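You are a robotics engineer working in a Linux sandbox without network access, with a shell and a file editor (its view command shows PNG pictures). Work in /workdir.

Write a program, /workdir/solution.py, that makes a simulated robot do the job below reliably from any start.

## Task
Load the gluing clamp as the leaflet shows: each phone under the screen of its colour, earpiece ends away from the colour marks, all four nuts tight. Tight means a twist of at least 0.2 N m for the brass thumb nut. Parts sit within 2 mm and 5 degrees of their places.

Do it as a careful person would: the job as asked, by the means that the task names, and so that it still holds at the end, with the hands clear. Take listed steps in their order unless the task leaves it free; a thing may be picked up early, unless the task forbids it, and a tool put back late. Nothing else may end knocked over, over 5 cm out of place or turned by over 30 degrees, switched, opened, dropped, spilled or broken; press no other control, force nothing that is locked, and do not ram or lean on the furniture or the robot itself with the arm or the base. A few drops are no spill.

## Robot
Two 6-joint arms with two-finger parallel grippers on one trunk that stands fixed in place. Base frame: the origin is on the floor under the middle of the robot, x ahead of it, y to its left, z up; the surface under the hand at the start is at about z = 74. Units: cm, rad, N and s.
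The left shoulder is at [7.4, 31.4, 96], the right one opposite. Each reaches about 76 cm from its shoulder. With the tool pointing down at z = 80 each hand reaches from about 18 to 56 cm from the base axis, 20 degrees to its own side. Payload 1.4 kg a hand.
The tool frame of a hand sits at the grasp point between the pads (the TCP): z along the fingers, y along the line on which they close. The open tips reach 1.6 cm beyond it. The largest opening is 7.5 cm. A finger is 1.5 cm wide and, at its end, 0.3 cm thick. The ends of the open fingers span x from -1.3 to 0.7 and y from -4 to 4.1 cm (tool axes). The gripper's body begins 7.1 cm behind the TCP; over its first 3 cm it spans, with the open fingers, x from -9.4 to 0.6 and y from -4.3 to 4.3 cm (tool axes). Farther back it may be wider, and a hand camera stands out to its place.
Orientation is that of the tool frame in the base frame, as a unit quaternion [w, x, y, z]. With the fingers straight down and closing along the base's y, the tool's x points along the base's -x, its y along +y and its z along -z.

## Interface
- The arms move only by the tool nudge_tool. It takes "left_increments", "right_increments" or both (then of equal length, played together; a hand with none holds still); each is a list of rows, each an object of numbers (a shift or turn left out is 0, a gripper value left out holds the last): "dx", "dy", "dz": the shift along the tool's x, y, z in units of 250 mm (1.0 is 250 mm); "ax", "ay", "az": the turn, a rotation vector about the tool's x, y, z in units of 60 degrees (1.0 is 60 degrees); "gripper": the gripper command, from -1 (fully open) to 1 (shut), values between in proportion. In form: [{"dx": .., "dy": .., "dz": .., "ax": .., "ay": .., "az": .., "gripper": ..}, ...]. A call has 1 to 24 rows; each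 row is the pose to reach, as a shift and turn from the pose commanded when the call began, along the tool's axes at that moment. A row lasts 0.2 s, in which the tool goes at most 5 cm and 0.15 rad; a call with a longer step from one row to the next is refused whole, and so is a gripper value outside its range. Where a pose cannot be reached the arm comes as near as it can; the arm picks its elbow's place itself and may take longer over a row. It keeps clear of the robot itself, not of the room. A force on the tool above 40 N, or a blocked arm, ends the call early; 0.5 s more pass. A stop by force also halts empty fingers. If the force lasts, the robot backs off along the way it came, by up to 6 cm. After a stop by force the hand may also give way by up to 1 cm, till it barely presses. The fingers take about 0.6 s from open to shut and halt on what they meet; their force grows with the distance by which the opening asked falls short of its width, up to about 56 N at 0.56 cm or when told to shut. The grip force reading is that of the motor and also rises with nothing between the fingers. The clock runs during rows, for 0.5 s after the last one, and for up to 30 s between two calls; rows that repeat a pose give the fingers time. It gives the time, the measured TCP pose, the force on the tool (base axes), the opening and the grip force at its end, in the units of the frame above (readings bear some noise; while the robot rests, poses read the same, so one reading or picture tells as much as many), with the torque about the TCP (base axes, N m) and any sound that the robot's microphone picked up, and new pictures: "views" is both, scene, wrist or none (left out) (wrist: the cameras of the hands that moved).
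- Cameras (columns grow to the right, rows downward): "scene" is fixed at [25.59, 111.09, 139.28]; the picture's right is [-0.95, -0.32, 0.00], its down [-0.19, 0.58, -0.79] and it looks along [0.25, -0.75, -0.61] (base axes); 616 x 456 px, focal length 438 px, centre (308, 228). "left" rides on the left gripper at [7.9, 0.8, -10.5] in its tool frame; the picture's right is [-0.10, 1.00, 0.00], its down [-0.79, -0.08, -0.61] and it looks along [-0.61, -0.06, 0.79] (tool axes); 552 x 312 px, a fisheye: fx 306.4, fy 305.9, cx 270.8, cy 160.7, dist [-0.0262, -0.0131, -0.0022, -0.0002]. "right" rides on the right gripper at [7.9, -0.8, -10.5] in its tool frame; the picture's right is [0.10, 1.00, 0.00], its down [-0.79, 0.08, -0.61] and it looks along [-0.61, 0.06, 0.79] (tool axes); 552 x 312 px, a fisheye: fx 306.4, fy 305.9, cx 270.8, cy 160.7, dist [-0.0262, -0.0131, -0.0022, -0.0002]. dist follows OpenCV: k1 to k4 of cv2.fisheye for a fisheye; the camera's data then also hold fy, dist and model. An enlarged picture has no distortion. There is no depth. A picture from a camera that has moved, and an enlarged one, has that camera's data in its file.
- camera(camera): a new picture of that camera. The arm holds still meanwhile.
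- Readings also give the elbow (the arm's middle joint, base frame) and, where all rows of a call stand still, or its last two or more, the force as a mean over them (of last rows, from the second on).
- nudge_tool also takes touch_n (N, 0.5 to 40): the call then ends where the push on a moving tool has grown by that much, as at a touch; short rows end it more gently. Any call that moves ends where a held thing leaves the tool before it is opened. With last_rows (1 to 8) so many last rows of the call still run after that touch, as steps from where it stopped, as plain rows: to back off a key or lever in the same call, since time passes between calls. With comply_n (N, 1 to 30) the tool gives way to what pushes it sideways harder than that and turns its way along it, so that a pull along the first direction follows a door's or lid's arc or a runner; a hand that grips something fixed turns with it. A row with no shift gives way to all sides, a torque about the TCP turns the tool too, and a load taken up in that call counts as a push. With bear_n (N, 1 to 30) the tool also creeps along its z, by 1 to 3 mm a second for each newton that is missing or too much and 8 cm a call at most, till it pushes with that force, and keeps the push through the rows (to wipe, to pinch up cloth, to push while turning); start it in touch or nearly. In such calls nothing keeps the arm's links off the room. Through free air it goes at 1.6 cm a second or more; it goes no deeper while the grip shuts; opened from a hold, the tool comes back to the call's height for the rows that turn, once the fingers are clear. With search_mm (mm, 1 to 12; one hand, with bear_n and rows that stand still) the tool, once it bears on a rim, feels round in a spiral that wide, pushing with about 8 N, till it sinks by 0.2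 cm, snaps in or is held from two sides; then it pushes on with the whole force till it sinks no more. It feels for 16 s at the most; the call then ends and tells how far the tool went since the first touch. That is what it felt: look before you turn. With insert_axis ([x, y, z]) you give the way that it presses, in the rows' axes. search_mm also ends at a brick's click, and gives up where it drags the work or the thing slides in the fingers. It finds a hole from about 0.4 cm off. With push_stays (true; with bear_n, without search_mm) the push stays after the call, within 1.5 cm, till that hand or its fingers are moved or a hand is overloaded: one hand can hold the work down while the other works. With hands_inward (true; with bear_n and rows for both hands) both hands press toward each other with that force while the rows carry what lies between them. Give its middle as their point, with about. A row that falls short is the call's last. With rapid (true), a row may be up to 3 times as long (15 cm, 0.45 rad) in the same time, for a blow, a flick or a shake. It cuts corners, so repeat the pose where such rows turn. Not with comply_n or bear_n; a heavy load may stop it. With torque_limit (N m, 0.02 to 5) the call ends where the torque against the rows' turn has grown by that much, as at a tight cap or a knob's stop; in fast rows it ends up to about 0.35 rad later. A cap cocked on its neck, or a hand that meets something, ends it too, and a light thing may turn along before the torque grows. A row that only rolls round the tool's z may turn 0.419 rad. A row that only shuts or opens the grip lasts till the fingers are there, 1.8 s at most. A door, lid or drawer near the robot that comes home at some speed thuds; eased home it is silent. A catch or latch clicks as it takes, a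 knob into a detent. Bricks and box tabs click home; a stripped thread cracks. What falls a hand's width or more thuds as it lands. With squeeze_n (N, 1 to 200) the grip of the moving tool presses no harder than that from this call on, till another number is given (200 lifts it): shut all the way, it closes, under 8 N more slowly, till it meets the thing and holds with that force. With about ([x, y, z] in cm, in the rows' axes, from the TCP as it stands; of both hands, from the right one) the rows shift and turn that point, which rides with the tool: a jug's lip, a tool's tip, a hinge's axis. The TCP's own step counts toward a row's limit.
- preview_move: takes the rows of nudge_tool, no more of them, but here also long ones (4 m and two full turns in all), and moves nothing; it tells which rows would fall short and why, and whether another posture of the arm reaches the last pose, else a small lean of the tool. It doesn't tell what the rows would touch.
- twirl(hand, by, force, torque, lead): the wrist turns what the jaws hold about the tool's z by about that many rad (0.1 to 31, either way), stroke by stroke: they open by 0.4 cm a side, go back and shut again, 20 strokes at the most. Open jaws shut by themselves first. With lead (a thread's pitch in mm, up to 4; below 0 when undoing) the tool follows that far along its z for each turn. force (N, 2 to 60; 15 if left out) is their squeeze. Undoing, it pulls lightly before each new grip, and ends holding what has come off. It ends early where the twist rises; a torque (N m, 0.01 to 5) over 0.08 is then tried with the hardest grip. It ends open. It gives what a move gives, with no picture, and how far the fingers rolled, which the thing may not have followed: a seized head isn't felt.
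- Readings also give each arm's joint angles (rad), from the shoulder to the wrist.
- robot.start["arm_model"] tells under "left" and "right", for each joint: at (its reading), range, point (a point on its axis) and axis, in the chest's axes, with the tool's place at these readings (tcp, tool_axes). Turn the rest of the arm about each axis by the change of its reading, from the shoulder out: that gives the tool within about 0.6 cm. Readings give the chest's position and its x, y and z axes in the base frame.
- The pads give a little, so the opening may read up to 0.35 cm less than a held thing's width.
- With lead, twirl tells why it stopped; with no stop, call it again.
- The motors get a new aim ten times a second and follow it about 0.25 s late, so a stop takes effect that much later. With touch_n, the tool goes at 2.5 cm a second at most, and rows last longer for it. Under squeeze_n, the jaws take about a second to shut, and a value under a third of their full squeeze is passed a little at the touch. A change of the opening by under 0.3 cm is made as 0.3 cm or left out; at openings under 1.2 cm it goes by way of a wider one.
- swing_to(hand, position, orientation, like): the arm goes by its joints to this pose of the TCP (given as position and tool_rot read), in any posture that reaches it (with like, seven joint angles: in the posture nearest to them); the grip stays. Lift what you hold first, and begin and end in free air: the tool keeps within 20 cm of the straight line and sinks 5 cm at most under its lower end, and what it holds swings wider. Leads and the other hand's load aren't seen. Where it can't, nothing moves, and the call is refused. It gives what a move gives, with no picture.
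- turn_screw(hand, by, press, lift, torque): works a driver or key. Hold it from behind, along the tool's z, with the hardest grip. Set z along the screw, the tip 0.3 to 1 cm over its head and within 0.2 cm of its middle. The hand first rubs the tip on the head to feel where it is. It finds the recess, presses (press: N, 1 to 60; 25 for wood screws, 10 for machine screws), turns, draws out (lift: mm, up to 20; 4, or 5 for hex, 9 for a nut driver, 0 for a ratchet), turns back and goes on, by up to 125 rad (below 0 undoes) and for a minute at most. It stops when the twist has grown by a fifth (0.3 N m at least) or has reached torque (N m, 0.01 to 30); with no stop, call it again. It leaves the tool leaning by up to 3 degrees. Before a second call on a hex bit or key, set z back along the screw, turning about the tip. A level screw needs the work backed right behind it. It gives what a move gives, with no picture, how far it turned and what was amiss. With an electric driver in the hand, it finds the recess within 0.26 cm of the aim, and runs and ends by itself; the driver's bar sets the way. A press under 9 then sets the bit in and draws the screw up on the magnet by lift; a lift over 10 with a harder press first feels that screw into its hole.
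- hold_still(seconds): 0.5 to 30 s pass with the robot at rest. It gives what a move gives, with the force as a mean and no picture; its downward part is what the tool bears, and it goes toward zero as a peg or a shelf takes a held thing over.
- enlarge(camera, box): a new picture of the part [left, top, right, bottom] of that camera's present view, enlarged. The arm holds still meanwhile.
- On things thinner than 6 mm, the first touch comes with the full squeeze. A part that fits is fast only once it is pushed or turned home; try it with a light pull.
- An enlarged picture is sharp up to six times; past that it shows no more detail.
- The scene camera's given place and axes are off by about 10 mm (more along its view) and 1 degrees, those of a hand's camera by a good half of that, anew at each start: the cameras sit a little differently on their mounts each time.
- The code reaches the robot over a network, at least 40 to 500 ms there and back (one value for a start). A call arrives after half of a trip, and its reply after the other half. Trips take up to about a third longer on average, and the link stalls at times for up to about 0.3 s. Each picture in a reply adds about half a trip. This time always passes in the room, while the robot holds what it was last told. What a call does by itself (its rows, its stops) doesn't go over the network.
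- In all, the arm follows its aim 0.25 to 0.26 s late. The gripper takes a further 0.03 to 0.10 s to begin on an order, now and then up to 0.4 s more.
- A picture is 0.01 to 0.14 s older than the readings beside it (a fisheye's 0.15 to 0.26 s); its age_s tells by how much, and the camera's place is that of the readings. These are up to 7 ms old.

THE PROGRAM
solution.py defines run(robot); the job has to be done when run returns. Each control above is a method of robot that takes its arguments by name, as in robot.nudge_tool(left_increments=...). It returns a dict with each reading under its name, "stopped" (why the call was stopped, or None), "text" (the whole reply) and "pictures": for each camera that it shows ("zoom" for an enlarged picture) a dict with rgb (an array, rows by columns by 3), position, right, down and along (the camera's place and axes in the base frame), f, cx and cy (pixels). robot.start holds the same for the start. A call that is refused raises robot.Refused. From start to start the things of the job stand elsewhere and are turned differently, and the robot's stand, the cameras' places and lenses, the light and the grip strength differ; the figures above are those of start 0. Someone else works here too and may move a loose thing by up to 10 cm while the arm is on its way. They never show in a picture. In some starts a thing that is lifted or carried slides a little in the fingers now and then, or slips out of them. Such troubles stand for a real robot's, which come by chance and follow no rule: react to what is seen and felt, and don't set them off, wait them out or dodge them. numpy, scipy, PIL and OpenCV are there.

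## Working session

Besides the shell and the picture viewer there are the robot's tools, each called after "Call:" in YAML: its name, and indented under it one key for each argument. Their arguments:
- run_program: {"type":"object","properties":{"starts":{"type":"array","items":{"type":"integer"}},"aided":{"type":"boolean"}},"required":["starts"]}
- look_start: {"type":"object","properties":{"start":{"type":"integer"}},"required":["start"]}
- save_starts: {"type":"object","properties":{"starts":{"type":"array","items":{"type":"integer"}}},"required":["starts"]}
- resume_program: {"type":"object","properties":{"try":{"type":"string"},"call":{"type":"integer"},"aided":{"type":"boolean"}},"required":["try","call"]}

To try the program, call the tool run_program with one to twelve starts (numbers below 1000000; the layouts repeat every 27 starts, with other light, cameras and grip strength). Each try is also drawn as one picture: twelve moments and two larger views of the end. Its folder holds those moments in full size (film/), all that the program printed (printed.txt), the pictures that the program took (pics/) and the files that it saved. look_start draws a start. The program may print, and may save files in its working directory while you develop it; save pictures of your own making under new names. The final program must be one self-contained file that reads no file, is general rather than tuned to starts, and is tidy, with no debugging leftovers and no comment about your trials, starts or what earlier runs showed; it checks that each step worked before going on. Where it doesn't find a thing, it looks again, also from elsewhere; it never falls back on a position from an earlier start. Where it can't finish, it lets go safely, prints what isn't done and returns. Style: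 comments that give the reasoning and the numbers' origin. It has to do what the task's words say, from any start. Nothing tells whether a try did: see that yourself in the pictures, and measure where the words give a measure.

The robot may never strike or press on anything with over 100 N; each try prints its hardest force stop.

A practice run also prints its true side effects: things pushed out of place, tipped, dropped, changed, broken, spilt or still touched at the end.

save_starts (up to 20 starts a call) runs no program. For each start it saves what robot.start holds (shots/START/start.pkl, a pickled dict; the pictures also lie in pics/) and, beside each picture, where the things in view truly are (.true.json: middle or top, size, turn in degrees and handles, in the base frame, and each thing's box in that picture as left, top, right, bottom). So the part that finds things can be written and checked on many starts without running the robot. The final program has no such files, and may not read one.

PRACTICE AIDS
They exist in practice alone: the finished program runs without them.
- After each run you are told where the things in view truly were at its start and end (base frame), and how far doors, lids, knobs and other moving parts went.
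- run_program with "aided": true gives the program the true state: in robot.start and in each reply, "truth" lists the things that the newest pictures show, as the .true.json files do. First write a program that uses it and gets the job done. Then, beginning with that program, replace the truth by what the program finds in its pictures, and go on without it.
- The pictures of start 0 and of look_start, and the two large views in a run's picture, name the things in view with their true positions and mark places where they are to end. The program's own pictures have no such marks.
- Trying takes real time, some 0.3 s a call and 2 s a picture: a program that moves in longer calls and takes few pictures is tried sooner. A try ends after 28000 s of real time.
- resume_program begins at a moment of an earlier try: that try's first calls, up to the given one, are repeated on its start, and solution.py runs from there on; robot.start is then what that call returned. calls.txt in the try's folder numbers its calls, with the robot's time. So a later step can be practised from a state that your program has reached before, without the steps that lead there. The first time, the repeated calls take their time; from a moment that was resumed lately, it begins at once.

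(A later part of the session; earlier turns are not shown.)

```bash
cd /workdir; ls; ls runs | tail -20; for f in runs/016_start*/notes.txt; do echo $f; cat $f; done
```

```text
__pycache__
dev
pics
runs
shots
solution.py
src
start0
tmp
tools
008_start2
009_start0
010_start0
011_start1
011_start11
011_start12
011_start3
012_start1
012_start11
012_start12
012_start3
013_start0
014_start1
014_start12
014_start3
015_start0
015_start1
015_start4
016_start0
016_start4
runs/016_start0/notes.txt
[2 6] go right [0.70 0.13 1.81 1.21 1.57 0.00] miss [ 0.05  0.62  0.20 -0.11 -0.91  0.28] [-0.24 -0.20 -0.34]
[4 11] go left [-0.00  1.02  0.62  1.50  1.57 -0.00] miss [ 0.00  0.14 -0.15 -2.94 -0.37  0.21] [ 1.27 -0.13 -0.25]
[5 12] go left [-0.00  1.00  0.78  1.36  1.57 -0.00] miss [-0.09  0.07  1.36 -0.65 -0.11 -0.10] [-0.30  0.04 -0.59]
[7 14] stair 3 0.40 [-0.08  0.00  0.21  0.11  0.00  0.02]
[8 15] stair 3 0.60 [-0.08  0.08  0.08  0.13 -0.08  0.01]
[9 16] stair 3 0.80 [-0.12  0.01  0.32  0.14 -0.07 -0.01]
[10 17] stair 3 1.00 [-0.10  0.08  0.17  0.24 -0.08  0.00]
[11 18] stair 3 1.20 [-0.08  0.06  0.28  0.22  0.00  0.02]
[12 19] stair 3 1.40 [-0.10  0.09  0.19  0.44  0.01  0.01]
[13 20] stair 3 1.60 [-0.06  0.07 -0.11  1.64 -0.00  0.03]
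[14 21] stair 3 1.80 [-0.04  0.06 -0.13  1.60  0.00  0.03]
[15 22] stair 3 2.00 [-0.10 -0.01  0.01  1.61  0.01  0.00]
[16 22] stair 3 2.20 [-0.10 -0.01  0.01  1.61  0.01  0.00]
[17 24] stair 3 2.40 [-0.07 -0.04  0.38  1.60  0.00  0.02]
[18 24] stair 3 2.60 [-0.08 -0.08 -0.00  2.36  0.00  0.01]
[19 25] stair 3 1.80 [-0.05 -0.10  0.01  2.44 -0.01  0.03]
[20 26] stair 3 1.60 [-0.03 -0.03 -0.40  2.45  0.01 -0.02]
[21 27] stair 3 1.40 [-0.02 -0.03 -0.39  2.37  0.01 -0.01]
[22 28] stair 3 1.20 [-0.02 -0.03 -0.39  2.37  0.01 -0.01]
[23 29] stair 3 1.00 [-0.01  0.07 -0.63  1.70  0.00 -0.01]
[24 30] stair 3 0.80 [-0.04 -0.09 -0.50  1.61  0.00  0.03]
[25 31] stair 3 0.60 [-0.02 -0.02 -0.71  1.54 -0.00  0.05]
[26 32] stair 3 0.40 [-0.02  0.01 -0.79  1.22  0.01 -0.01]
[27 32] stair 3 0.20 [-0.04  0.03 -0.78  1.25  0.00  0.04]
[28 33] stair 3 0.00 [ 0.01  0.04 -0.83  0.81 -0.00  0.01]
[29 34] stair 3 -0.20 [-0.01  0.07 -0.73  0.48  0.00 -0.01]
[30 35] stair 3 -0.40 [-0.06 -0.02 -0.51  0.42 -0.00  0.03]
[31 36] stair 3 -0.60 [-0.06  0.09 -0.62  0.04 -0.00  0.03]
[32 37] stair 3 -0.80 [ 0.02 -0.02 -0.40 -0.08 -0.01  0.01]
[33 38] stair 3 -1.00 [ 0.02  0.04 -0.53 -0.31 -0.01  0.01]
[34 39] stair 3 -1.20 [-0.01  0.05 -0.52 -0.35  0.00 -0.00]
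[35 40] stair 3 -1.40 [-0.02  0.03 -0.44 -0.77  0.00 -0.01]
[36 40] stair 3 -1.60 [-0.06  0.05 -0.52 -0.85 -0.01  0.03]
[37 41] stair 3 -1.80 [ 0.00 -0.00 -0.39 -1.00 -0.00  0.00]
[39 43] stair 4 0.40 [-0.00 -0.03  0.13 -0.02  0.00 -0.00]
[40 44] stair 4 0.60 [-0.11  0.01 -0.02  0.06  0.01  0.00]
[41 45] stair 4 0.80 [-0.11  0.01 -0.03  0.05  0.01  0.00]
[42 46] stair 4 1.00 [ 0.01  0.05 -0.12  0.01  0.34  0.01]
[43 46] stair 4 1.20 [-0.04  0.07  0.01  0.11  0.42  0.04]
[44 47] stair 4 1.40 [-0.01  0.07  0.11  0.06  0.71  0.06]
[45 48] stair 4 1.60 [-0.01  0.07  0.12  0.07  0.79  0.05]
[46 49] stair 4 1.80 [ 0.03 -0.01  0.28  0.10  1.14  0.02]
[47 50] stair 4 2.00 [-0.04  0.01  0.25  0.07  1.14  0.04]
[48 51] stair 4 2.20 [-0.07  0.00  0.26  0.08  1.40  0.02]
[49 52] stair 4 2.40 [-0.12  0.02  0.23  0.02  1.50 -0.01]
[50 53] stair 4 2.60 [-0.08  0.02  0.24  0.05  1.83  0.02]
[51 54] stair 4 1.80 [-0.03  0.07  0.23 -0.04  1.82  0.05]
[52 55] stair 4 1.60 [-0.05 -0.02  0.41 -0.01  1.71  0.04]
[53 56] stair 4 1.40 [-0.07  0.02  0.29  0.00  1.72  0.02]
[54 57] stair 4 1.20 [ 0.00 -0.01  0.28 -0.02  1.60  0.00]
[55 57] stair 4 1.00 [ 0.01  0.04  0.13 -0.02  1.60  0.01]
[56 58] stair 4 0.80 [ 0.01  0.12  0.03 -0.04  1.49  0.01]
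[57 59] stair 4 0.60 [ 0.00  0.11  0.02 -0.07  1.39  0.06]
[58 60] stair 4 0.40 [ 0.00  0.12  0.02 -0.04  1.39  0.06]
[59 61] stair 4 0.20 [-0.05 -0.01  0.27 -0.02  1.02  0.03]
[60 62] stair 4 0.00 [-0.06  0.07  0.03 -0.00  0.71  0.03]
[61 63] stair 4 -0.20 [-0.00  0.07  0.00 -0.02  0.72 -0.00]
[62 64] stair 4 -0.40 [-0.02 -0.03  0.26 -0.01  0.33  0.05]
[63 64] stair 4 -0.60 [-0.02  0.08  0.05  0.01  0.10  0.05]
[64 65] stair 4 -0.80 [ 0.04  0.09  0.04 -0.01 -0.01  0.02]
[65 66] stair 4 -1.00 [ 0.04  0.09  0.04 -0.01 -0.01  0.02]
[66 67] stair 4 -1.20 [-0.02  0.09  0.02  0.10 -0.47  0.05]
[67 68] stair 4 -1.40 [ 0.03  0.09  0.04 -0.01 -0.58  0.02]
[68 69] stair 4 -1.60 [ 0.06  0.10  0.04 -0.02 -0.59  0.03]
[69 70] stair 4 -1.80 [ 0.02  0.07 -0.03  0.14 -1.01  0.01]
[71 72] stair 1 0.60 [ 0.00  0.06  0.04 -0.02  0.00 -0.00]
[72 72] stair 1 0.90 [-0.07 -0.07  0.34 -0.04 -0.00  0.02]
[73 74] stair 1 1.20 [-0.07  0.10 -0.09 -0.06 -0.00  0.02]
[74 74] stair 1 1.50 [-0.03  0.08  0.04 -0.04  0.10  0.05]
[75 75] stair 1 1.80 [ 0.02  0.12  0.51 -0.17  0.11  0.01]
[76 76] stair 1 2.10 [ 0.07  0.73  0.75 -0.16  0.10  0.03]
[77 77] stair 1 2.40 [ 0.04  0.93  0.43 -0.12  0.11  0.02]
[78 78] stair 1 2.70 [ 0.05  1.33  0.63 -0.12  0.10  0.02]
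[79 79] stair 1 3.00 [ 0.05  1.59  0.23 -0.18  0.10  0.02]
[80 80] stair 1 3.30 [ 0.04  1.61  0.25 -0.18  0.11  0.01]
[81 81] stair 1 3.60 [ 0.03  2.20  0.35 -0.13  0.11  0.01]
[82 82] stair 1 3.90 [ 0.05  2.21  0.36 -0.21  0.10  0.02]
[83 82] stair 1 2.70 [ 0.02  2.13  0.36 -0.16  0.11  0.00]
[84 83] stair 1 2.40 [ 0.06  2.15  0.27 -0.13  0.10  0.02]
[85 84] stair 1 2.10 [ 0.06  2.07  0.44 -0.11  0.10  0.02]
[86 85] stair 1 1.80 [ 0.01  2.14  0.27 -0.11  0.00 -0.01]
[87 86] stair 1 1.50 [ 0.00  2.09  0.34 -0.06  0.00 -0.01]
[88 87] stair 1 1.20 [ 0.01  2.03  0.41 -0.02  0.06 -0.01]
[89 88] stair 1 0.90 [ 0.05  2.04 -0.07 -0.07  0.10  0.02]
[90 89] stair 1 0.60 [ 0.04  2.03 -0.06 -0.05  0.11  0.01]
[91 90] stair 1 0.30 [ 0.02  1.99 -0.08 -0.04  0.11  0.00]
[92 90] stair 1 0.00 [-0.00  1.94 -0.04  0.05  0.12 -0.01]
[93 91] stair 1 -0.30 [ 0.08  1.93 -0.07  0.04  0.10  0.04]
[94 92] stair 1 -0.60 [-0.01  1.81 -0.08  0.07  0.06 -0.02]
[95 93] stair 1 -0.90 [-0.03  1.15  0.04 -0.04  0.05  0.04]
[96 94] stair 1 -1.20 [-0.02  1.06  0.14  0.04  0.01 -0.02]
[97 95] stair 1 -1.50 [-0.06  0.53 -0.01  0.01 -0.00  0.03]
[98 96] stair 1 -1.80 [-0.08  0.47  0.04  0.10  0.00  0.01]
[99 97] stair 1 -2.10 [-0.03 -0.20  0.24 -0.02  0.05  0.04]
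[100 98] stair 1 -2.40 [-0.01 -0.26  0.32  0.06  0.05  0.06]
[101 98] stair 1 -2.70 [-0.02 -0.57  0.29  0.00  0.04  0.05]
[102 101] hop3 0.00 [ 0.03 -0.20  1.42 -0.29 -0.12  0.01] [-0.45 -0.06 -0.38]
[103 103] hop3 0.00 [-0.02 -0.14  0.94 -0.30  0.01 -0.10] [-0.24  0.02 -0.25]
[104 106] hop3 0.00 [-0.08  0.06  1.14 -0.27  0.12  0.02] [-0.37  0.09 -0.47]
[105 108] hop3 0.15 [ 0.14  0.21  0.79 -0.44  0.28  0.05] [-0.18 -0.03 -0.47]
[106 111] hop3 0.30 [ 0.19 -0.09  1.13 -0.61  0.24 -0.02] [-0.21 -0.07 -0.38]
[107 113] hop3 0.45 [ 0.00 -0.50  2.26 -1.05  0.04  0.03] [-0.44  0.01 -0.51]
[108 116] hop3 0.10 [ 0.01 -0.22  1.62 -0.85  0.13  0.01] [-0.29  0.03 -0.49]
[109 118] hop3 -0.20 [-0.03 -0.64  2.00 -0.93  0.02 -0.12] [-0.34  0.04 -0.32]
[110 120] hop3 -0.40 [ 0.00 -0.01  1.85 -0.48  0.04 -0.20] [-0.57  0.02 -0.70]
[111 124] ease 0.00 [-0.03  0.31  0.39 -0.06  0.12 -0.04] [-0.19  0.06 -0.37]
[112 126] ease 0.00 [-0.05 -0.17  0.71 -0.39  0.01 -0.06] [-0.11  0.05 -0.16]
[113 129] ease 0.00 [-0.14 -0.06  0.69 -0.23  0.02 -0.01] [-0.18  0.11 -0.22]
[114 132] ease 0.15 [-0.03  0.13  0.36  0.17  0.16 -0.15] [-0.24  0.09 -0.20]
[115 135] ease 0.30 [-0.21 -0.26  1.19 -0.48 -0.07 -0.20] [-0.26  0.16 -0.26]
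[116 138] ease 0.45 [-0.24 -0.42  1.35 -0.68 -0.02 -0.03] [-0.22  0.19 -0.22]
[117 141] ease 0.10 [-0.24 -0.26  1.41 -0.65  0.02  0.06] [-0.28  0.18 -0.36]
[118 144] ease -0.20 [-0.13 -0.28  0.93 -0.17 -0.04 -0.32] [-0.27  0.12 -0.14]
[119 146] ease -0.40 [-0.14  0.11  1.41 -0.62  0.11 -0.11] [-0.35  0.15 -0.64]
[120 149] step 0.00 [-0.02  0.16  0.91 -0.35 -0.10 -0.22] [-0.26  0.00 -0.47]
[121 151] step 0.00 [-0.08  0.41  0.78 -0.12  0.02 -0.04] [-0.35  0.07 -0.59]
[122 153] step 0.00 [-0.09  0.34  1.31 -0.51  0.01 -0.30] [-0.40  0.10 -0.76]
[123 156] step 0.15 [ 0.06  0.30  1.06 -0.57 -0.02 -0.25] [-0.27 -0.03 -0.64]
[124 158] step 0.30 [ 0.08 -0.45  2.01 -0.51  0.01  0.09] [-0.56 -0.06 -0.42]
[125 160] step 0.45 [-0.04 -0.31  1.79 -0.82  0.03 -0.24] [-0.37  0.06 -0.47]
[126 162] step 0.10 [ 0.12  0.43  0.96 -0.24  0.14 -0.19] [-0.38 -0.04 -0.68]
[127 165] step -0.20 [-0.13  0.52  0.99 -0.43  0.02 -0.31] [-0.33  0.13 -0.78]
[128 167] step -0.40 [-0.10 -0.04  1.51 -0.91 -0.07 -0.26] [-0.25  0.08 -0.59]
[129 170] go left [-0.00  0.69  1.25  0.67  1.57 -0.00] miss [-0.11  0.39  0.45 -0.09 -0.13 -0.04] [-0.21  0.07 -0.58]
[130 171] go left [-0.00  0.71  1.34  0.57  1.57 -0.00] miss [-0.03 -0.26  0.67  0.00 -0.11 -0.00] [-0.30 -0.00 -0.16]
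[131 174] hop3 0.00 [-0.19  0.28  0.56 -0.09 -0.12 -0.09] [-0.30  0.14 -0.55]
[132 176] hop3 0.00 [ 0.01  0.38  0.15  0.32  0.23 -0.02] [-0.27  0.06 -0.46]
[133 178] hop3 0.00 [-0.16 -0.04  1.21 -0.25 -0.09 -0.07] [-0.52  0.12 -0.62]
[134 181] hop3 0.15 [ 0.04  0.14  0.99 -0.24  0.14 -0.04] [-0.44  0.01 -0.65]
[135 184] hop3 0.30 [-0.04  0.62  0.24  0.03  0.07 -0.01] [-0.24  0.06 -0.67]
[136 186] hop3 0.45 [-0.09  0.20  0.77 -0.27  0.14  0.04] [-0.33  0.12 -0.56]
[137 188] hop3 0.10 [-0.30 -0.09  1.22 -0.52 -0.10 -0.40] [-0.41  0.27 -0.54]
[138 191] hop3 -0.20 [-0.08  0.06  1.26 -0.58  0.11 -0.19] [-0.42  0.11 -0.69]
[139 193] hop3 -0.40 [ 0.00 -0.05  0.97 -0.06  0.09 -0.01] [-0.46  0.02 -0.51]
[140 196] ease 0.00 [-0.10 -0.36  1.06 -0.21 -0.10 -0.18] [-0.40  0.07 -0.26]
[141 199] ease 0.00 [-0.07 -0.05  0.76 -0.24  0.08 -0.19] [-0.28  0.10 -0.35]
[142 202] ease 0.00 [-0.03 -0.17  0.53  0.14  0.23 -0.31] [-0.30  0.12 -0.17]
[143 205] ease 0.15 [-0.16 -0.17  0.60  0.27 -0.16 -0.27] [-0.39  0.12 -0.23]
[144 208] ease 0.30 [-0.21 -0.11  0.25  0.36 -0.01 -0.18] [-0.25  0.20 -0.09]
[145 211] ease 0.45 [-0.10 -0.09  0.79 -0.24 -0.14 -0.29] [-0.30  0.07 -0.33]
[146 214] ease 0.10 [-0.11 -0.15  0.62 -0.20  0.02 -0.12] [-0.21  0.12 -0.19]
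[147 216] ease -0.20 [-0.07 -0.18  0.54  0.22  0.03 -0.12] [-0.33  0.08 -0.18]
[148 219] ease -0.40 [-0.06  0.00  0.33 -0.02  0.20 -0.32] [-0.16  0.14 -0.19]
[149 222] step 0.00 [ 0.04 -0.02  1.13  0.10 -0.01 -0.09] [-0.62 -0.03 -0.63]
[150 224] step 0.00 [ 0.21  0.89 -0.06  0.40  0.30  0.15] [-0.28 -0.12 -0.79]
[151 226] step 0.00 [0.31 0.37 0.73 0.49 0.21 0.01] [-0.63 -0.22 -0.79]
[152 228] step 0.15 [-0.00  0.62  0.22  0.58  0.17 -0.24] [-0.46  0.07 -0.74]
[153 231] step 0.30 [ 0.02  0.56  0.57  0.10  0.01 -0.18] [-0.43 -0.00 -0.80]
[154 233] step 0.45 [-0.11  0.65  0.38  0.24  0.05 -0.14] [-0.41  0.12 -0.79]
[155 235] step 0.10 [ 0.15  0.43  0.95 -0.32  0.31  0.06] [-0.44 -0.04 -0.86]
[156 238] step -0.20 [-0.06  0.30  0.82  0.33 -0.11 -0.41] [-0.60  0.05 -0.77]
[157 240] step -0.40 [0.41 0.87 0.47 0.03 0.36 0.09] [-0.39 -0.27 -1.03]
[157 240] END real 157 cpu 1
runs/016_start4/notes.txt
[2 6] go right [ 0.70  0.13  1.81  1.21  1.57 -0.00] miss [-0.16  0.85 -0.07 -0.50 -0.30 -0.02] [ 0.16 -0.15 -0.37]
[4 10] go left [-0.00  1.02  0.62  1.50  1.57 -0.00] miss [-0.09  0.38 -0.63  0.62 -0.23  0.22] [-0.08 -0.01 -0.01]
[5 12] go left [-0.00  1.00  0.78  1.36  1.57 -0.00] miss [-0.15  0.37  0.59 -0.39 -0.10 -0.13] [-0.14  0.10 -0.52]
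[7 14] stair 3 0.40 [-0.00 -0.01  0.81 -0.18  0.00 -0.00]
[8 16] stair 3 0.60 [ 0.02 -0.03  0.79  0.17 -0.00  0.01]
[9 16] stair 3 0.80 [ 0.02 -0.01  0.68  0.20 -0.00  0.01]
[10 18] stair 3 1.00 [-0.01 -0.02  0.70  0.25  0.00 -0.01]
[11 18] stair 3 1.20 [-0.02  0.02  0.58  0.24  0.01 -0.01]
[12 19] stair 3 1.40 [ 0.01 -0.03  0.54  1.05 -0.00  0.00]
[13 20] stair 3 1.60 [-0.00 -0.00  0.29  1.32  0.00 -0.00]
[14 21] stair 3 1.80 [ 0.03 -0.01  0.31  1.26 -0.01  0.01]
[15 22] stair 3 2.00 [ 0.03 -0.01  0.41  1.25 -0.01  0.01]
[16 23] stair 3 2.20 [-0.01 -0.01  0.56  1.30  0.01 -0.01]
[17 24] stair 3 2.40 [ 0.01 -0.06  0.38  2.19  0.00  0.00]
[18 25] stair 3 2.60 [-0.01 -0.04  0.30  2.23  0.01 -0.01]
[19 26] stair 3 1.80 [-0.08 -0.04  0.31  2.20 -0.01  0.02]
[20 27] stair 3 1.60 [-0.03 -0.07 -0.04  2.14  0.01 -0.02]
[21 28] stair 3 1.40 [-0.06 -0.03 -0.10  1.91 -0.04 -0.03]
[22 29] stair 3 1.20 [-0.05 -0.03 -0.09  1.95 -0.04 -0.03]
[23 30] stair 3 1.00 [-0.05 -0.03 -0.10  1.91 -0.04 -0.03]
[24 31] stair 3 0.80 [-0.05 -0.02 -0.11  1.89 -0.04 -0.03]
[25 32] stair 3 0.60 [ 0.01 -0.01 -0.20  1.55 -0.00  0.00]
[26 33] stair 3 0.40 [-0.01 -0.03 -0.13  1.50  0.00 -0.01]
[27 34] stair 3 0.20 [ 0.01 -0.01 -0.21  0.71 -0.00  0.00]
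[28 35] stair 3 0.00 [-0.03  0.02  0.01  0.21 -0.11 -0.02]
[29 36] stair 3 -0.20 [-0.05 -0.03  0.20 -0.02 -0.10 -0.03]
[30 38] stair 3 -0.40 [-0.04 -0.00  0.13 -0.04 -0.10 -0.02]
[31 39] stair 3 -0.60 [-0.05 -0.02  0.18 -0.08 -0.10 -0.03]
[32 40] stair 3 -0.80 [-0.01 -0.02  0.13 -0.09 -0.11 -0.01]
[33 40] stair 3 -1.00 [-0.02 -0.02  0.18 -0.08 -0.11 -0.01]
[34 42] stair 3 -1.20 [ 0.06 -0.02  0.14 -0.35  0.00 -0.03]
[35 42] stair 3 -1.40 [-0.02 -0.03  0.28 -1.42 -0.11 -0.01]
[36 44] stair 3 -1.60 [ 0.02 -0.02  0.31 -1.37 -0.12  0.01]
[37 44] stair 3 -1.80 [-0.00 -0.01  0.26 -1.42 -0.12 -0.00]
[39 46] stair 4 0.40 [-0.06  0.05 -0.09  0.03  0.01 -0.03]
[40 48] stair 4 0.60 [ 0.07  0.05 -0.09  0.03  0.22 -0.02]
[41 48] stair 4 0.80 [-0.01  0.04 -0.12 -0.01  0.22 -0.00]
[42 50] stair 4 1.00 [-0.03  0.04 -0.12 -0.01  0.23 -0.01]
[43 51] stair 4 1.20 [-0.12  0.02 -0.09  0.00  0.22  0.00]
[44 52] stair 4 1.40 [-0.14  0.08 -0.08  0.02  0.43 -0.01]
[45 52] stair 4 1.60 [-0.03  0.06  0.20  0.01  0.93 -0.02]
[46 54] stair 4 1.80 [-0.05  0.06  0.20  0.05  1.03 -0.02]
[47 54] stair 4 2.00 [-0.05  0.02  0.31 -0.03  1.03 -0.02]
[48 56] stair 4 2.20 [-0.04  0.04  0.32 -0.05  1.23 -0.02]
[49 56] stair 4 2.40 [-0.08  0.04  0.40 -0.10  1.41 -0.04]
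[50 57] stair 4 2.60 [-0.09  0.03  0.41 -0.12  1.62 -0.05]
[51 58] stair 4 1.80 [ 0.04  0.01  0.42 -0.10  1.61 -0.04]
[52 59] stair 4 1.60 [ 0.01  0.05  0.33 -0.16  1.60  0.01]
[53 60] stair 4 1.40 [-0.01  0.01  0.61 -0.29  1.49 -0.00]
[54 61] stair 4 1.20 [-0.04 -0.00  0.58 -0.37  1.49 -0.02]
[55 62] stair 4 1.00 [ 0.03 -0.01  0.59 -0.37  1.49 -0.04]
[56 63] stair 4 0.80 [ 0.03 -0.01  0.59 -0.37  1.49 -0.04]
[57 64] stair 4 0.60 [-0.10 -0.01  0.60 -0.36  1.23 -0.05]
[58 65] stair 4 0.40 [-0.04 -0.01  0.59 -0.37  1.23 -0.02]
[59 66] stair 4 0.20 [-0.03  0.02  0.53 -0.37  1.03 -0.01]
[60 67] stair 4 0.00 [ 0.01  0.01  0.53 -0.36  0.92 -0.06]
[61 68] stair 4 -0.20 [-0.01  0.01  0.52 -0.37  0.72 -0.01]
[62 69] stair 4 -0.40 [-0.01  0.02  0.53 -0.37  0.54 -0.00]
[63 70] stair 4 -0.60 [-0.04  0.02  0.54 -0.37  0.23 -0.02]
[64 71] stair 4 -0.80 [ 0.03  0.01  0.54 -0.36  0.12 -0.04]
[65 72] stair 4 -1.00 [-0.06 -0.00  0.52 -0.39 -0.19 -0.03]
[66 73] stair 4 -1.20 [-0.03 -0.00  0.52 -0.39 -0.46 -0.01]
[67 74] stair 4 -1.40 [-0.02 -0.00  0.52 -0.39 -0.46 -0.01]
[68 75] stair 4 -1.60 [-0.02  0.02  0.58 -0.39 -0.69 -0.01]
[69 76] stair 4 -1.80 [ 0.00  0.00  0.59 -0.38 -0.89  0.00]
[71 78] stair 1 0.60 [-0.02  0.06  0.07  0.04  0.01 -0.01]
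[72 79] stair 1 0.90 [-0.03  0.03  0.17 -0.07  0.01 -0.02]
[73 80] stair 1 1.20 [-0.01  0.04  0.84 -0.39  0.00 -0.01]
[74 82] stair 1 1.50 [-0.01  0.05  0.85 -0.39  0.00 -0.01]
[75 82] stair 1 1.80 [ 0.03  0.26  0.97 -0.34  0.00  0.01]
[76 83] stair 1 2.10 [ 0.01  0.49  0.86 -0.40 -0.00  0.00]
[77 84] stair 1 2.40 [ 0.06  0.79  0.88 -0.35  0.01 -0.04]
[78 85] stair 1 2.70 [ 0.06  1.07  0.98 -0.34  0.01 -0.04]
[79 87] stair 1 3.00 [ 0.05  1.27  0.84 -0.39  0.01 -0.04]
[80 88] stair 1 3.30 [ 0.08  1.68  0.91 -0.31  0.00 -0.03]
[81 88] stair 1 3.60 [ 0.06  2.38  0.67 -0.28  0.01 -0.04]
[82 90] stair 1 3.90 [ 0.09  2.57  0.61 -0.34  0.00 -0.03]
[83 90] stair 1 2.70 [ 0.07  2.48  0.68 -0.27  0.01 -0.04]
[84 92] stair 1 2.40 [ 0.02  2.48  0.50 -0.32  0.01 -0.00]
[85 92] stair 1 2.10 [ 0.00  2.45  0.59 -0.27  0.01 -0.01]
[86 93] stair 1 1.80 [ 0.04  2.44  0.38 -0.11  0.05  0.01]
[87 94] stair 1 1.50 [ 0.05  2.46  0.28 -0.23  0.01 -0.04]
[88 95] stair 1 1.20 [ 0.00  2.43  0.27 -0.07  0.01 -0.01]
[89 96] stair 1 0.90 [ 0.05  2.39  0.28 -0.15  0.01 -0.05]
[90 97] stair 1 0.60 [ 0.06  2.31  0.21 -0.18  0.01 -0.04]
[91 98] stair 1 0.30 [ 0.03  2.20  0.35 -0.07  0.01  0.00]
[92 99] stair 1 0.00 [ 0.06  2.19 -0.15  0.05  0.01 -0.04]
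[93 100] stair 1 -0.30 [ 0.08  2.17 -0.31  0.12  0.00 -0.03]
[94 101] stair 1 -0.60 [-0.04  1.94 -0.31  0.14  0.01 -0.03]
[95 102] stair 1 -0.90 [-0.03  1.37 -0.36  0.06  0.01 -0.02]
[96 103] stair 1 -1.20 [-0.03  0.67 -0.14  0.07  0.01 -0.02]
[97 104] stair 1 -1.50 [-0.02  0.62 -0.13  0.07  0.01 -0.01]
[98 105] stair 1 -1.80 [ 0.04  0.57 -0.03  0.14  0.00  0.02]
[99 106] stair 1 -2.10 [-0.00 -0.16 -0.16  0.09 -0.00  0.00]
[100 107] stair 1 -2.40 [-0.01 -0.63  0.07  0.07  0.00 -0.00]
[101 108] stair 1 -2.70 [-0.02 -0.71  0.09  0.06  0.00 -0.01]
[102 111] hop3 0.00 [-0.09 -0.04  1.39 -0.80  0.43 -0.24] [-0.24  0.21 -0.53]
[103 113] hop3 0.00 [-0.07  0.52  0.92 -0.74  0.23  0.02] [-0.17  0.12 -0.78]
[104 116] hop3 0.00 [-0.08  0.42  0.42 -0.24  0.12 -0.07] [-0.15  0.11 -0.49]
[105 118] hop3 0.15 [ 0.22  0.28  0.45 -0.12  0.37 -0.01] [-0.18 -0.06 -0.38]
[106 121] hop3 0.30 [ 0.15  0.62  0.09 -0.14  0.38 -0.04] [-0.09 -0.01 -0.50]
[107 124] hop3 0.45 [-0.26 -0.07  1.12 -0.59  0.15 -0.15] [-0.22  0.26 -0.40]
[108 126] hop3 0.10 [ 0.06  0.04  0.99 -0.44  0.32 -0.16] [-0.24  0.06 -0.42]
[109 129] hop3 -0.20 [-0.21 -0.24  1.39 -0.72  0.09 -0.41] [-0.24  0.22 -0.38]
[110 132] hop3 -0.40 [-0.21 -0.93  2.69 -1.63  0.20 -0.25] [-0.29  0.24 -0.41]
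[111 134] ease 0.00 [-0.02 -0.08  0.58 -0.39  0.43  0.11] [-0.06  0.13 -0.18]
[112 138] ease 0.00 [-0.30 -0.52  1.68 -0.73  0.12 -0.06] [-0.31  0.27 -0.27]
[113 140] ease 0.00 [-0.07  0.24  0.63 -0.38  0.32 -0.18] [-0.14  0.16 -0.43]
[114 144] ease 0.15 [-0.20 -0.06  0.55 -0.35  0.28 -0.31] [-0.07  0.26 -0.18]
[115 146] ease 0.30 [-0.11 -0.19  1.17 -0.73  0.18 -0.09] [-0.15  0.15 -0.33]
[116 150] ease 0.45 [-0.21 -0.52  1.41 -0.84  0.20 -0.12] [-0.15  0.23 -0.18]
[117 153] ease 0.10 [-0.15 -0.08  0.98 -0.72  0.21 -0.15] [-0.10  0.19 -0.35]
[118 156] ease -0.20 [-0.15 -0.22  1.29 -0.46  0.30 -0.05] [-0.31  0.20 -0.34]
[119 159] ease -0.40 [-0.16 -0.63  2.01 -1.42  0.13 -0.28] [-0.13  0.18 -0.37]
[120 161] step 0.00 [-0.08  0.02  1.66 -0.89  0.24 -0.07] [-0.33  0.14 -0.68]
[121 164] step 0.00 [ 0.01 -0.27  2.24 -0.90  0.12 -0.08] [-0.52  0.03 -0.67]
[122 166] step 0.00 [-0.09 -0.43  2.49 -1.27  0.12 -0.19] [-0.44  0.12 -0.67]
[123 168] step 0.15 [-0.04 -0.22  2.22 -1.17  0.17 -0.15] [-0.41  0.09 -0.72]
[124 171] step 0.30 [-0.01  0.14  2.22 -1.23  0.02 -0.09] [-0.46  0.02 -0.99]
[125 173] step 0.45 [ 0.07  0.15  1.42 -0.78  0.23 -0.24] [-0.30  0.03 -0.68]
[126 176] step 0.10 [ 0.02  0.28  0.99 -0.49  0.08 -0.30] [-0.25  0.03 -0.60]
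[127 178] step -0.20 [-0.19  0.43  0.70 -0.32  0.09 -0.40] [-0.23  0.20 -0.60]
[128 180] step -0.40 [ 0.08  0.11  1.41 -0.74  0.13 -0.16] [-0.29 -0.01 -0.65]
[129 183] go left [-0.00  0.69  1.25  0.67  1.57 -0.00] miss [-0.15  0.31  0.40 -0.04 -0.11  0.12] [-0.20  0.10 -0.49]
[130 185] go left [-0.00  0.71  1.33  0.57  1.57 -0.00] miss [-0.11  0.26 -0.61  0.84 -0.09 -0.19] [-0.07  0.09  0.00]
[131 187] hop3 0.00 [-0.14  0.13  0.73 -0.06  0.39 -0.17] [-0.37  0.25 -0.51]
[132 190] hop3 0.00 [-0.04  0.24  0.88 -0.39  0.20 -0.22] [-0.33  0.11 -0.65]
[133 192] hop3 0.00 [-0.17  0.24  0.80 -0.30  0.19 -0.22] [-0.33  0.23 -0.62]
[134 195] hop3 0.15 [-0.19  0.12  0.96 -0.45  0.08 -0.14] [-0.33  0.21 -0.58]
[135 198] hop3 0.30 [-0.02 -0.22  1.41 -0.68 -0.05 -0.22] [-0.41  0.03 -0.50]
[136 200] hop3 0.45 [-0.14 -0.01  1.25 -0.75  0.17 -0.17] [-0.34  0.19 -0.59]
[137 203] hop3 0.10 [ 0.08  0.35  0.93 -0.68  0.19 -0.11] [-0.26 -0.01 -0.73]
[138 205] hop3 -0.20 [-0.09  0.31  0.50  0.04  0.37 -0.02] [-0.32  0.19 -0.56]
[139 208] hop3 -0.40 [-0.14  0.11  1.11 -0.68  0.07 -0.02] [-0.30  0.15 -0.64]
[140 211] ease 0.00 [-0.13 -0.00  0.49 -0.21  0.25 -0.09] [-0.16  0.19 -0.24]
[141 214] ease 0.00 [-0.05 -0.15  1.27 -0.47  0.31 -0.01] [-0.43  0.13 -0.52]
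[142 217] ease 0.00 [-0.12 -0.13  1.00 -0.47  0.11 -0.02] [-0.30  0.14 -0.38]
[143 220] ease 0.15 [-0.19 -0.29  1.23 -0.56  0.18 -0.07] [-0.35  0.22 -0.36]
[144 223] ease 0.30 [-0.06 -0.13  0.80 -0.49  0.26 -0.04] [-0.19  0.13 -0.27]
[145 226] ease 0.45 [ 0.02  0.10  0.54 -0.22  0.48 -0.04] [-0.21  0.12 -0.35]
[146 229] ease 0.10 [-0.04  0.05  0.53 -0.37  0.42 -0.08] [-0.13  0.17 -0.30]
[147 232] ease -0.20 [-0.18 -0.05  0.49 -0.29  0.36  0.00] [-0.12  0.27 -0.19]
[148 235] ease -0.40 [-0.17 -0.10  0.97 -0.11  0.04 -0.21] [-0.43  0.17 -0.45]
[149 237] step 0.00 [-0.28 -0.07  1.84 -0.66 -0.00 -0.20] [-0.66  0.26 -0.88]
[150 240] step 0.00 [ 0.32  0.06  1.69 -0.73  0.36  0.03] [-0.58 -0.18 -0.91]
[151 242] step 0.00 [-0.00  0.92  0.29  0.07  0.18 -0.02] [-0.33  0.06 -0.97]
[152 244] step 0.15 [-0.13  0.61  0.71 -0.20 -0.05 -0.33] [-0.39  0.13 -0.90]
[153 247] step 0.30 [-0.15  0.56  0.60  0.03  0.31  0.02] [-0.42  0.22 -0.82]
[154 249] step 0.45 [ 0.06  0.53  1.08 -0.41  0.24 -0.11] [-0.49  0.03 -1.00]
[155 252] step 0.10 [ 0.07  0.12  1.95 -1.19  0.38 -0.04] [-0.54  0.05 -1.04]
[156 254] step -0.20 [-0.25  0.68  0.09  0.60  0.01 -0.20] [-0.40  0.24 -0.72]
[157 256] step -0.40 [ 0.10  0.53  1.21 -0.21  0.17  0.02] [-0.60 -0.04 -1.12]
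[157 256] END real 165 cpu 1
```

```bash
cd /workdir; cat dev/x6.py; wc -l src/*
```

```text
def experiment(robot):
    H = Hands(robot); L = H.left; H.park(H.right)
    for r, tilt in ((45, 0), (52, 30)):
        L.go(L.polar(0, r, 90, 0, tilt)); L.go(L.polar(0, r, 87, 0, tilt)); q0 = L.q
        if tilt == 0:
            for j in (3, 4, 1):
                L.relax(); q1 = L.q; st = 0.2 if j > 1 else 0.3
                for a in list(np.arange(2, 14) * st) + list(np.arange(9, -10, -1) * st):
                    L.play([q1 + np.eye(6)[j] * a * DEG]); note('stair', j, '%.2f' % a, (L.q - q1) / DEG)
        for name, back, prof in (('hop3', np.array([-1.5, -3, -2.5, 3, 2.5, 2.5]), [1, 1, .75, .5, .25, 0, 0, 0]),
                                 ('ease', np.array([-1.5, -3, -2.5, 3, 2.5, 2.5]), [1, 1, .9, .7, .45, .22, .07, 0, 0, 0]),
                                 ('step', np.array([-1.5, -3, -2.5, 3, 2.5, 2.5]), [1, 1, 1, 0, 0, 0])):
            for d in (0, 0, 0, 0.15, 0.3, 0.45, 0.1, -0.2, -0.4):
                goal = q0 + d * DEG
                L.play([goal - np.sign(back) * L.LAG + p * (back * DEG + 2 * np.sign(back) * L.LAG) for p in prof])
                note(name, '%.2f' % d, (L.q - goal) / DEG, gap(L.true(goal), L.T)[:3])
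  147 src/10_geom.py
  214 src/20_shapes.py
  222 src/30_vision.py
   60 src/40_kin.py
  248 src/50_arm.py
  263 src/60_bench.py
  264 src/70_hands.py
    6 src/80_nuts.py
  160 src/90_job.py
 1584 total
```

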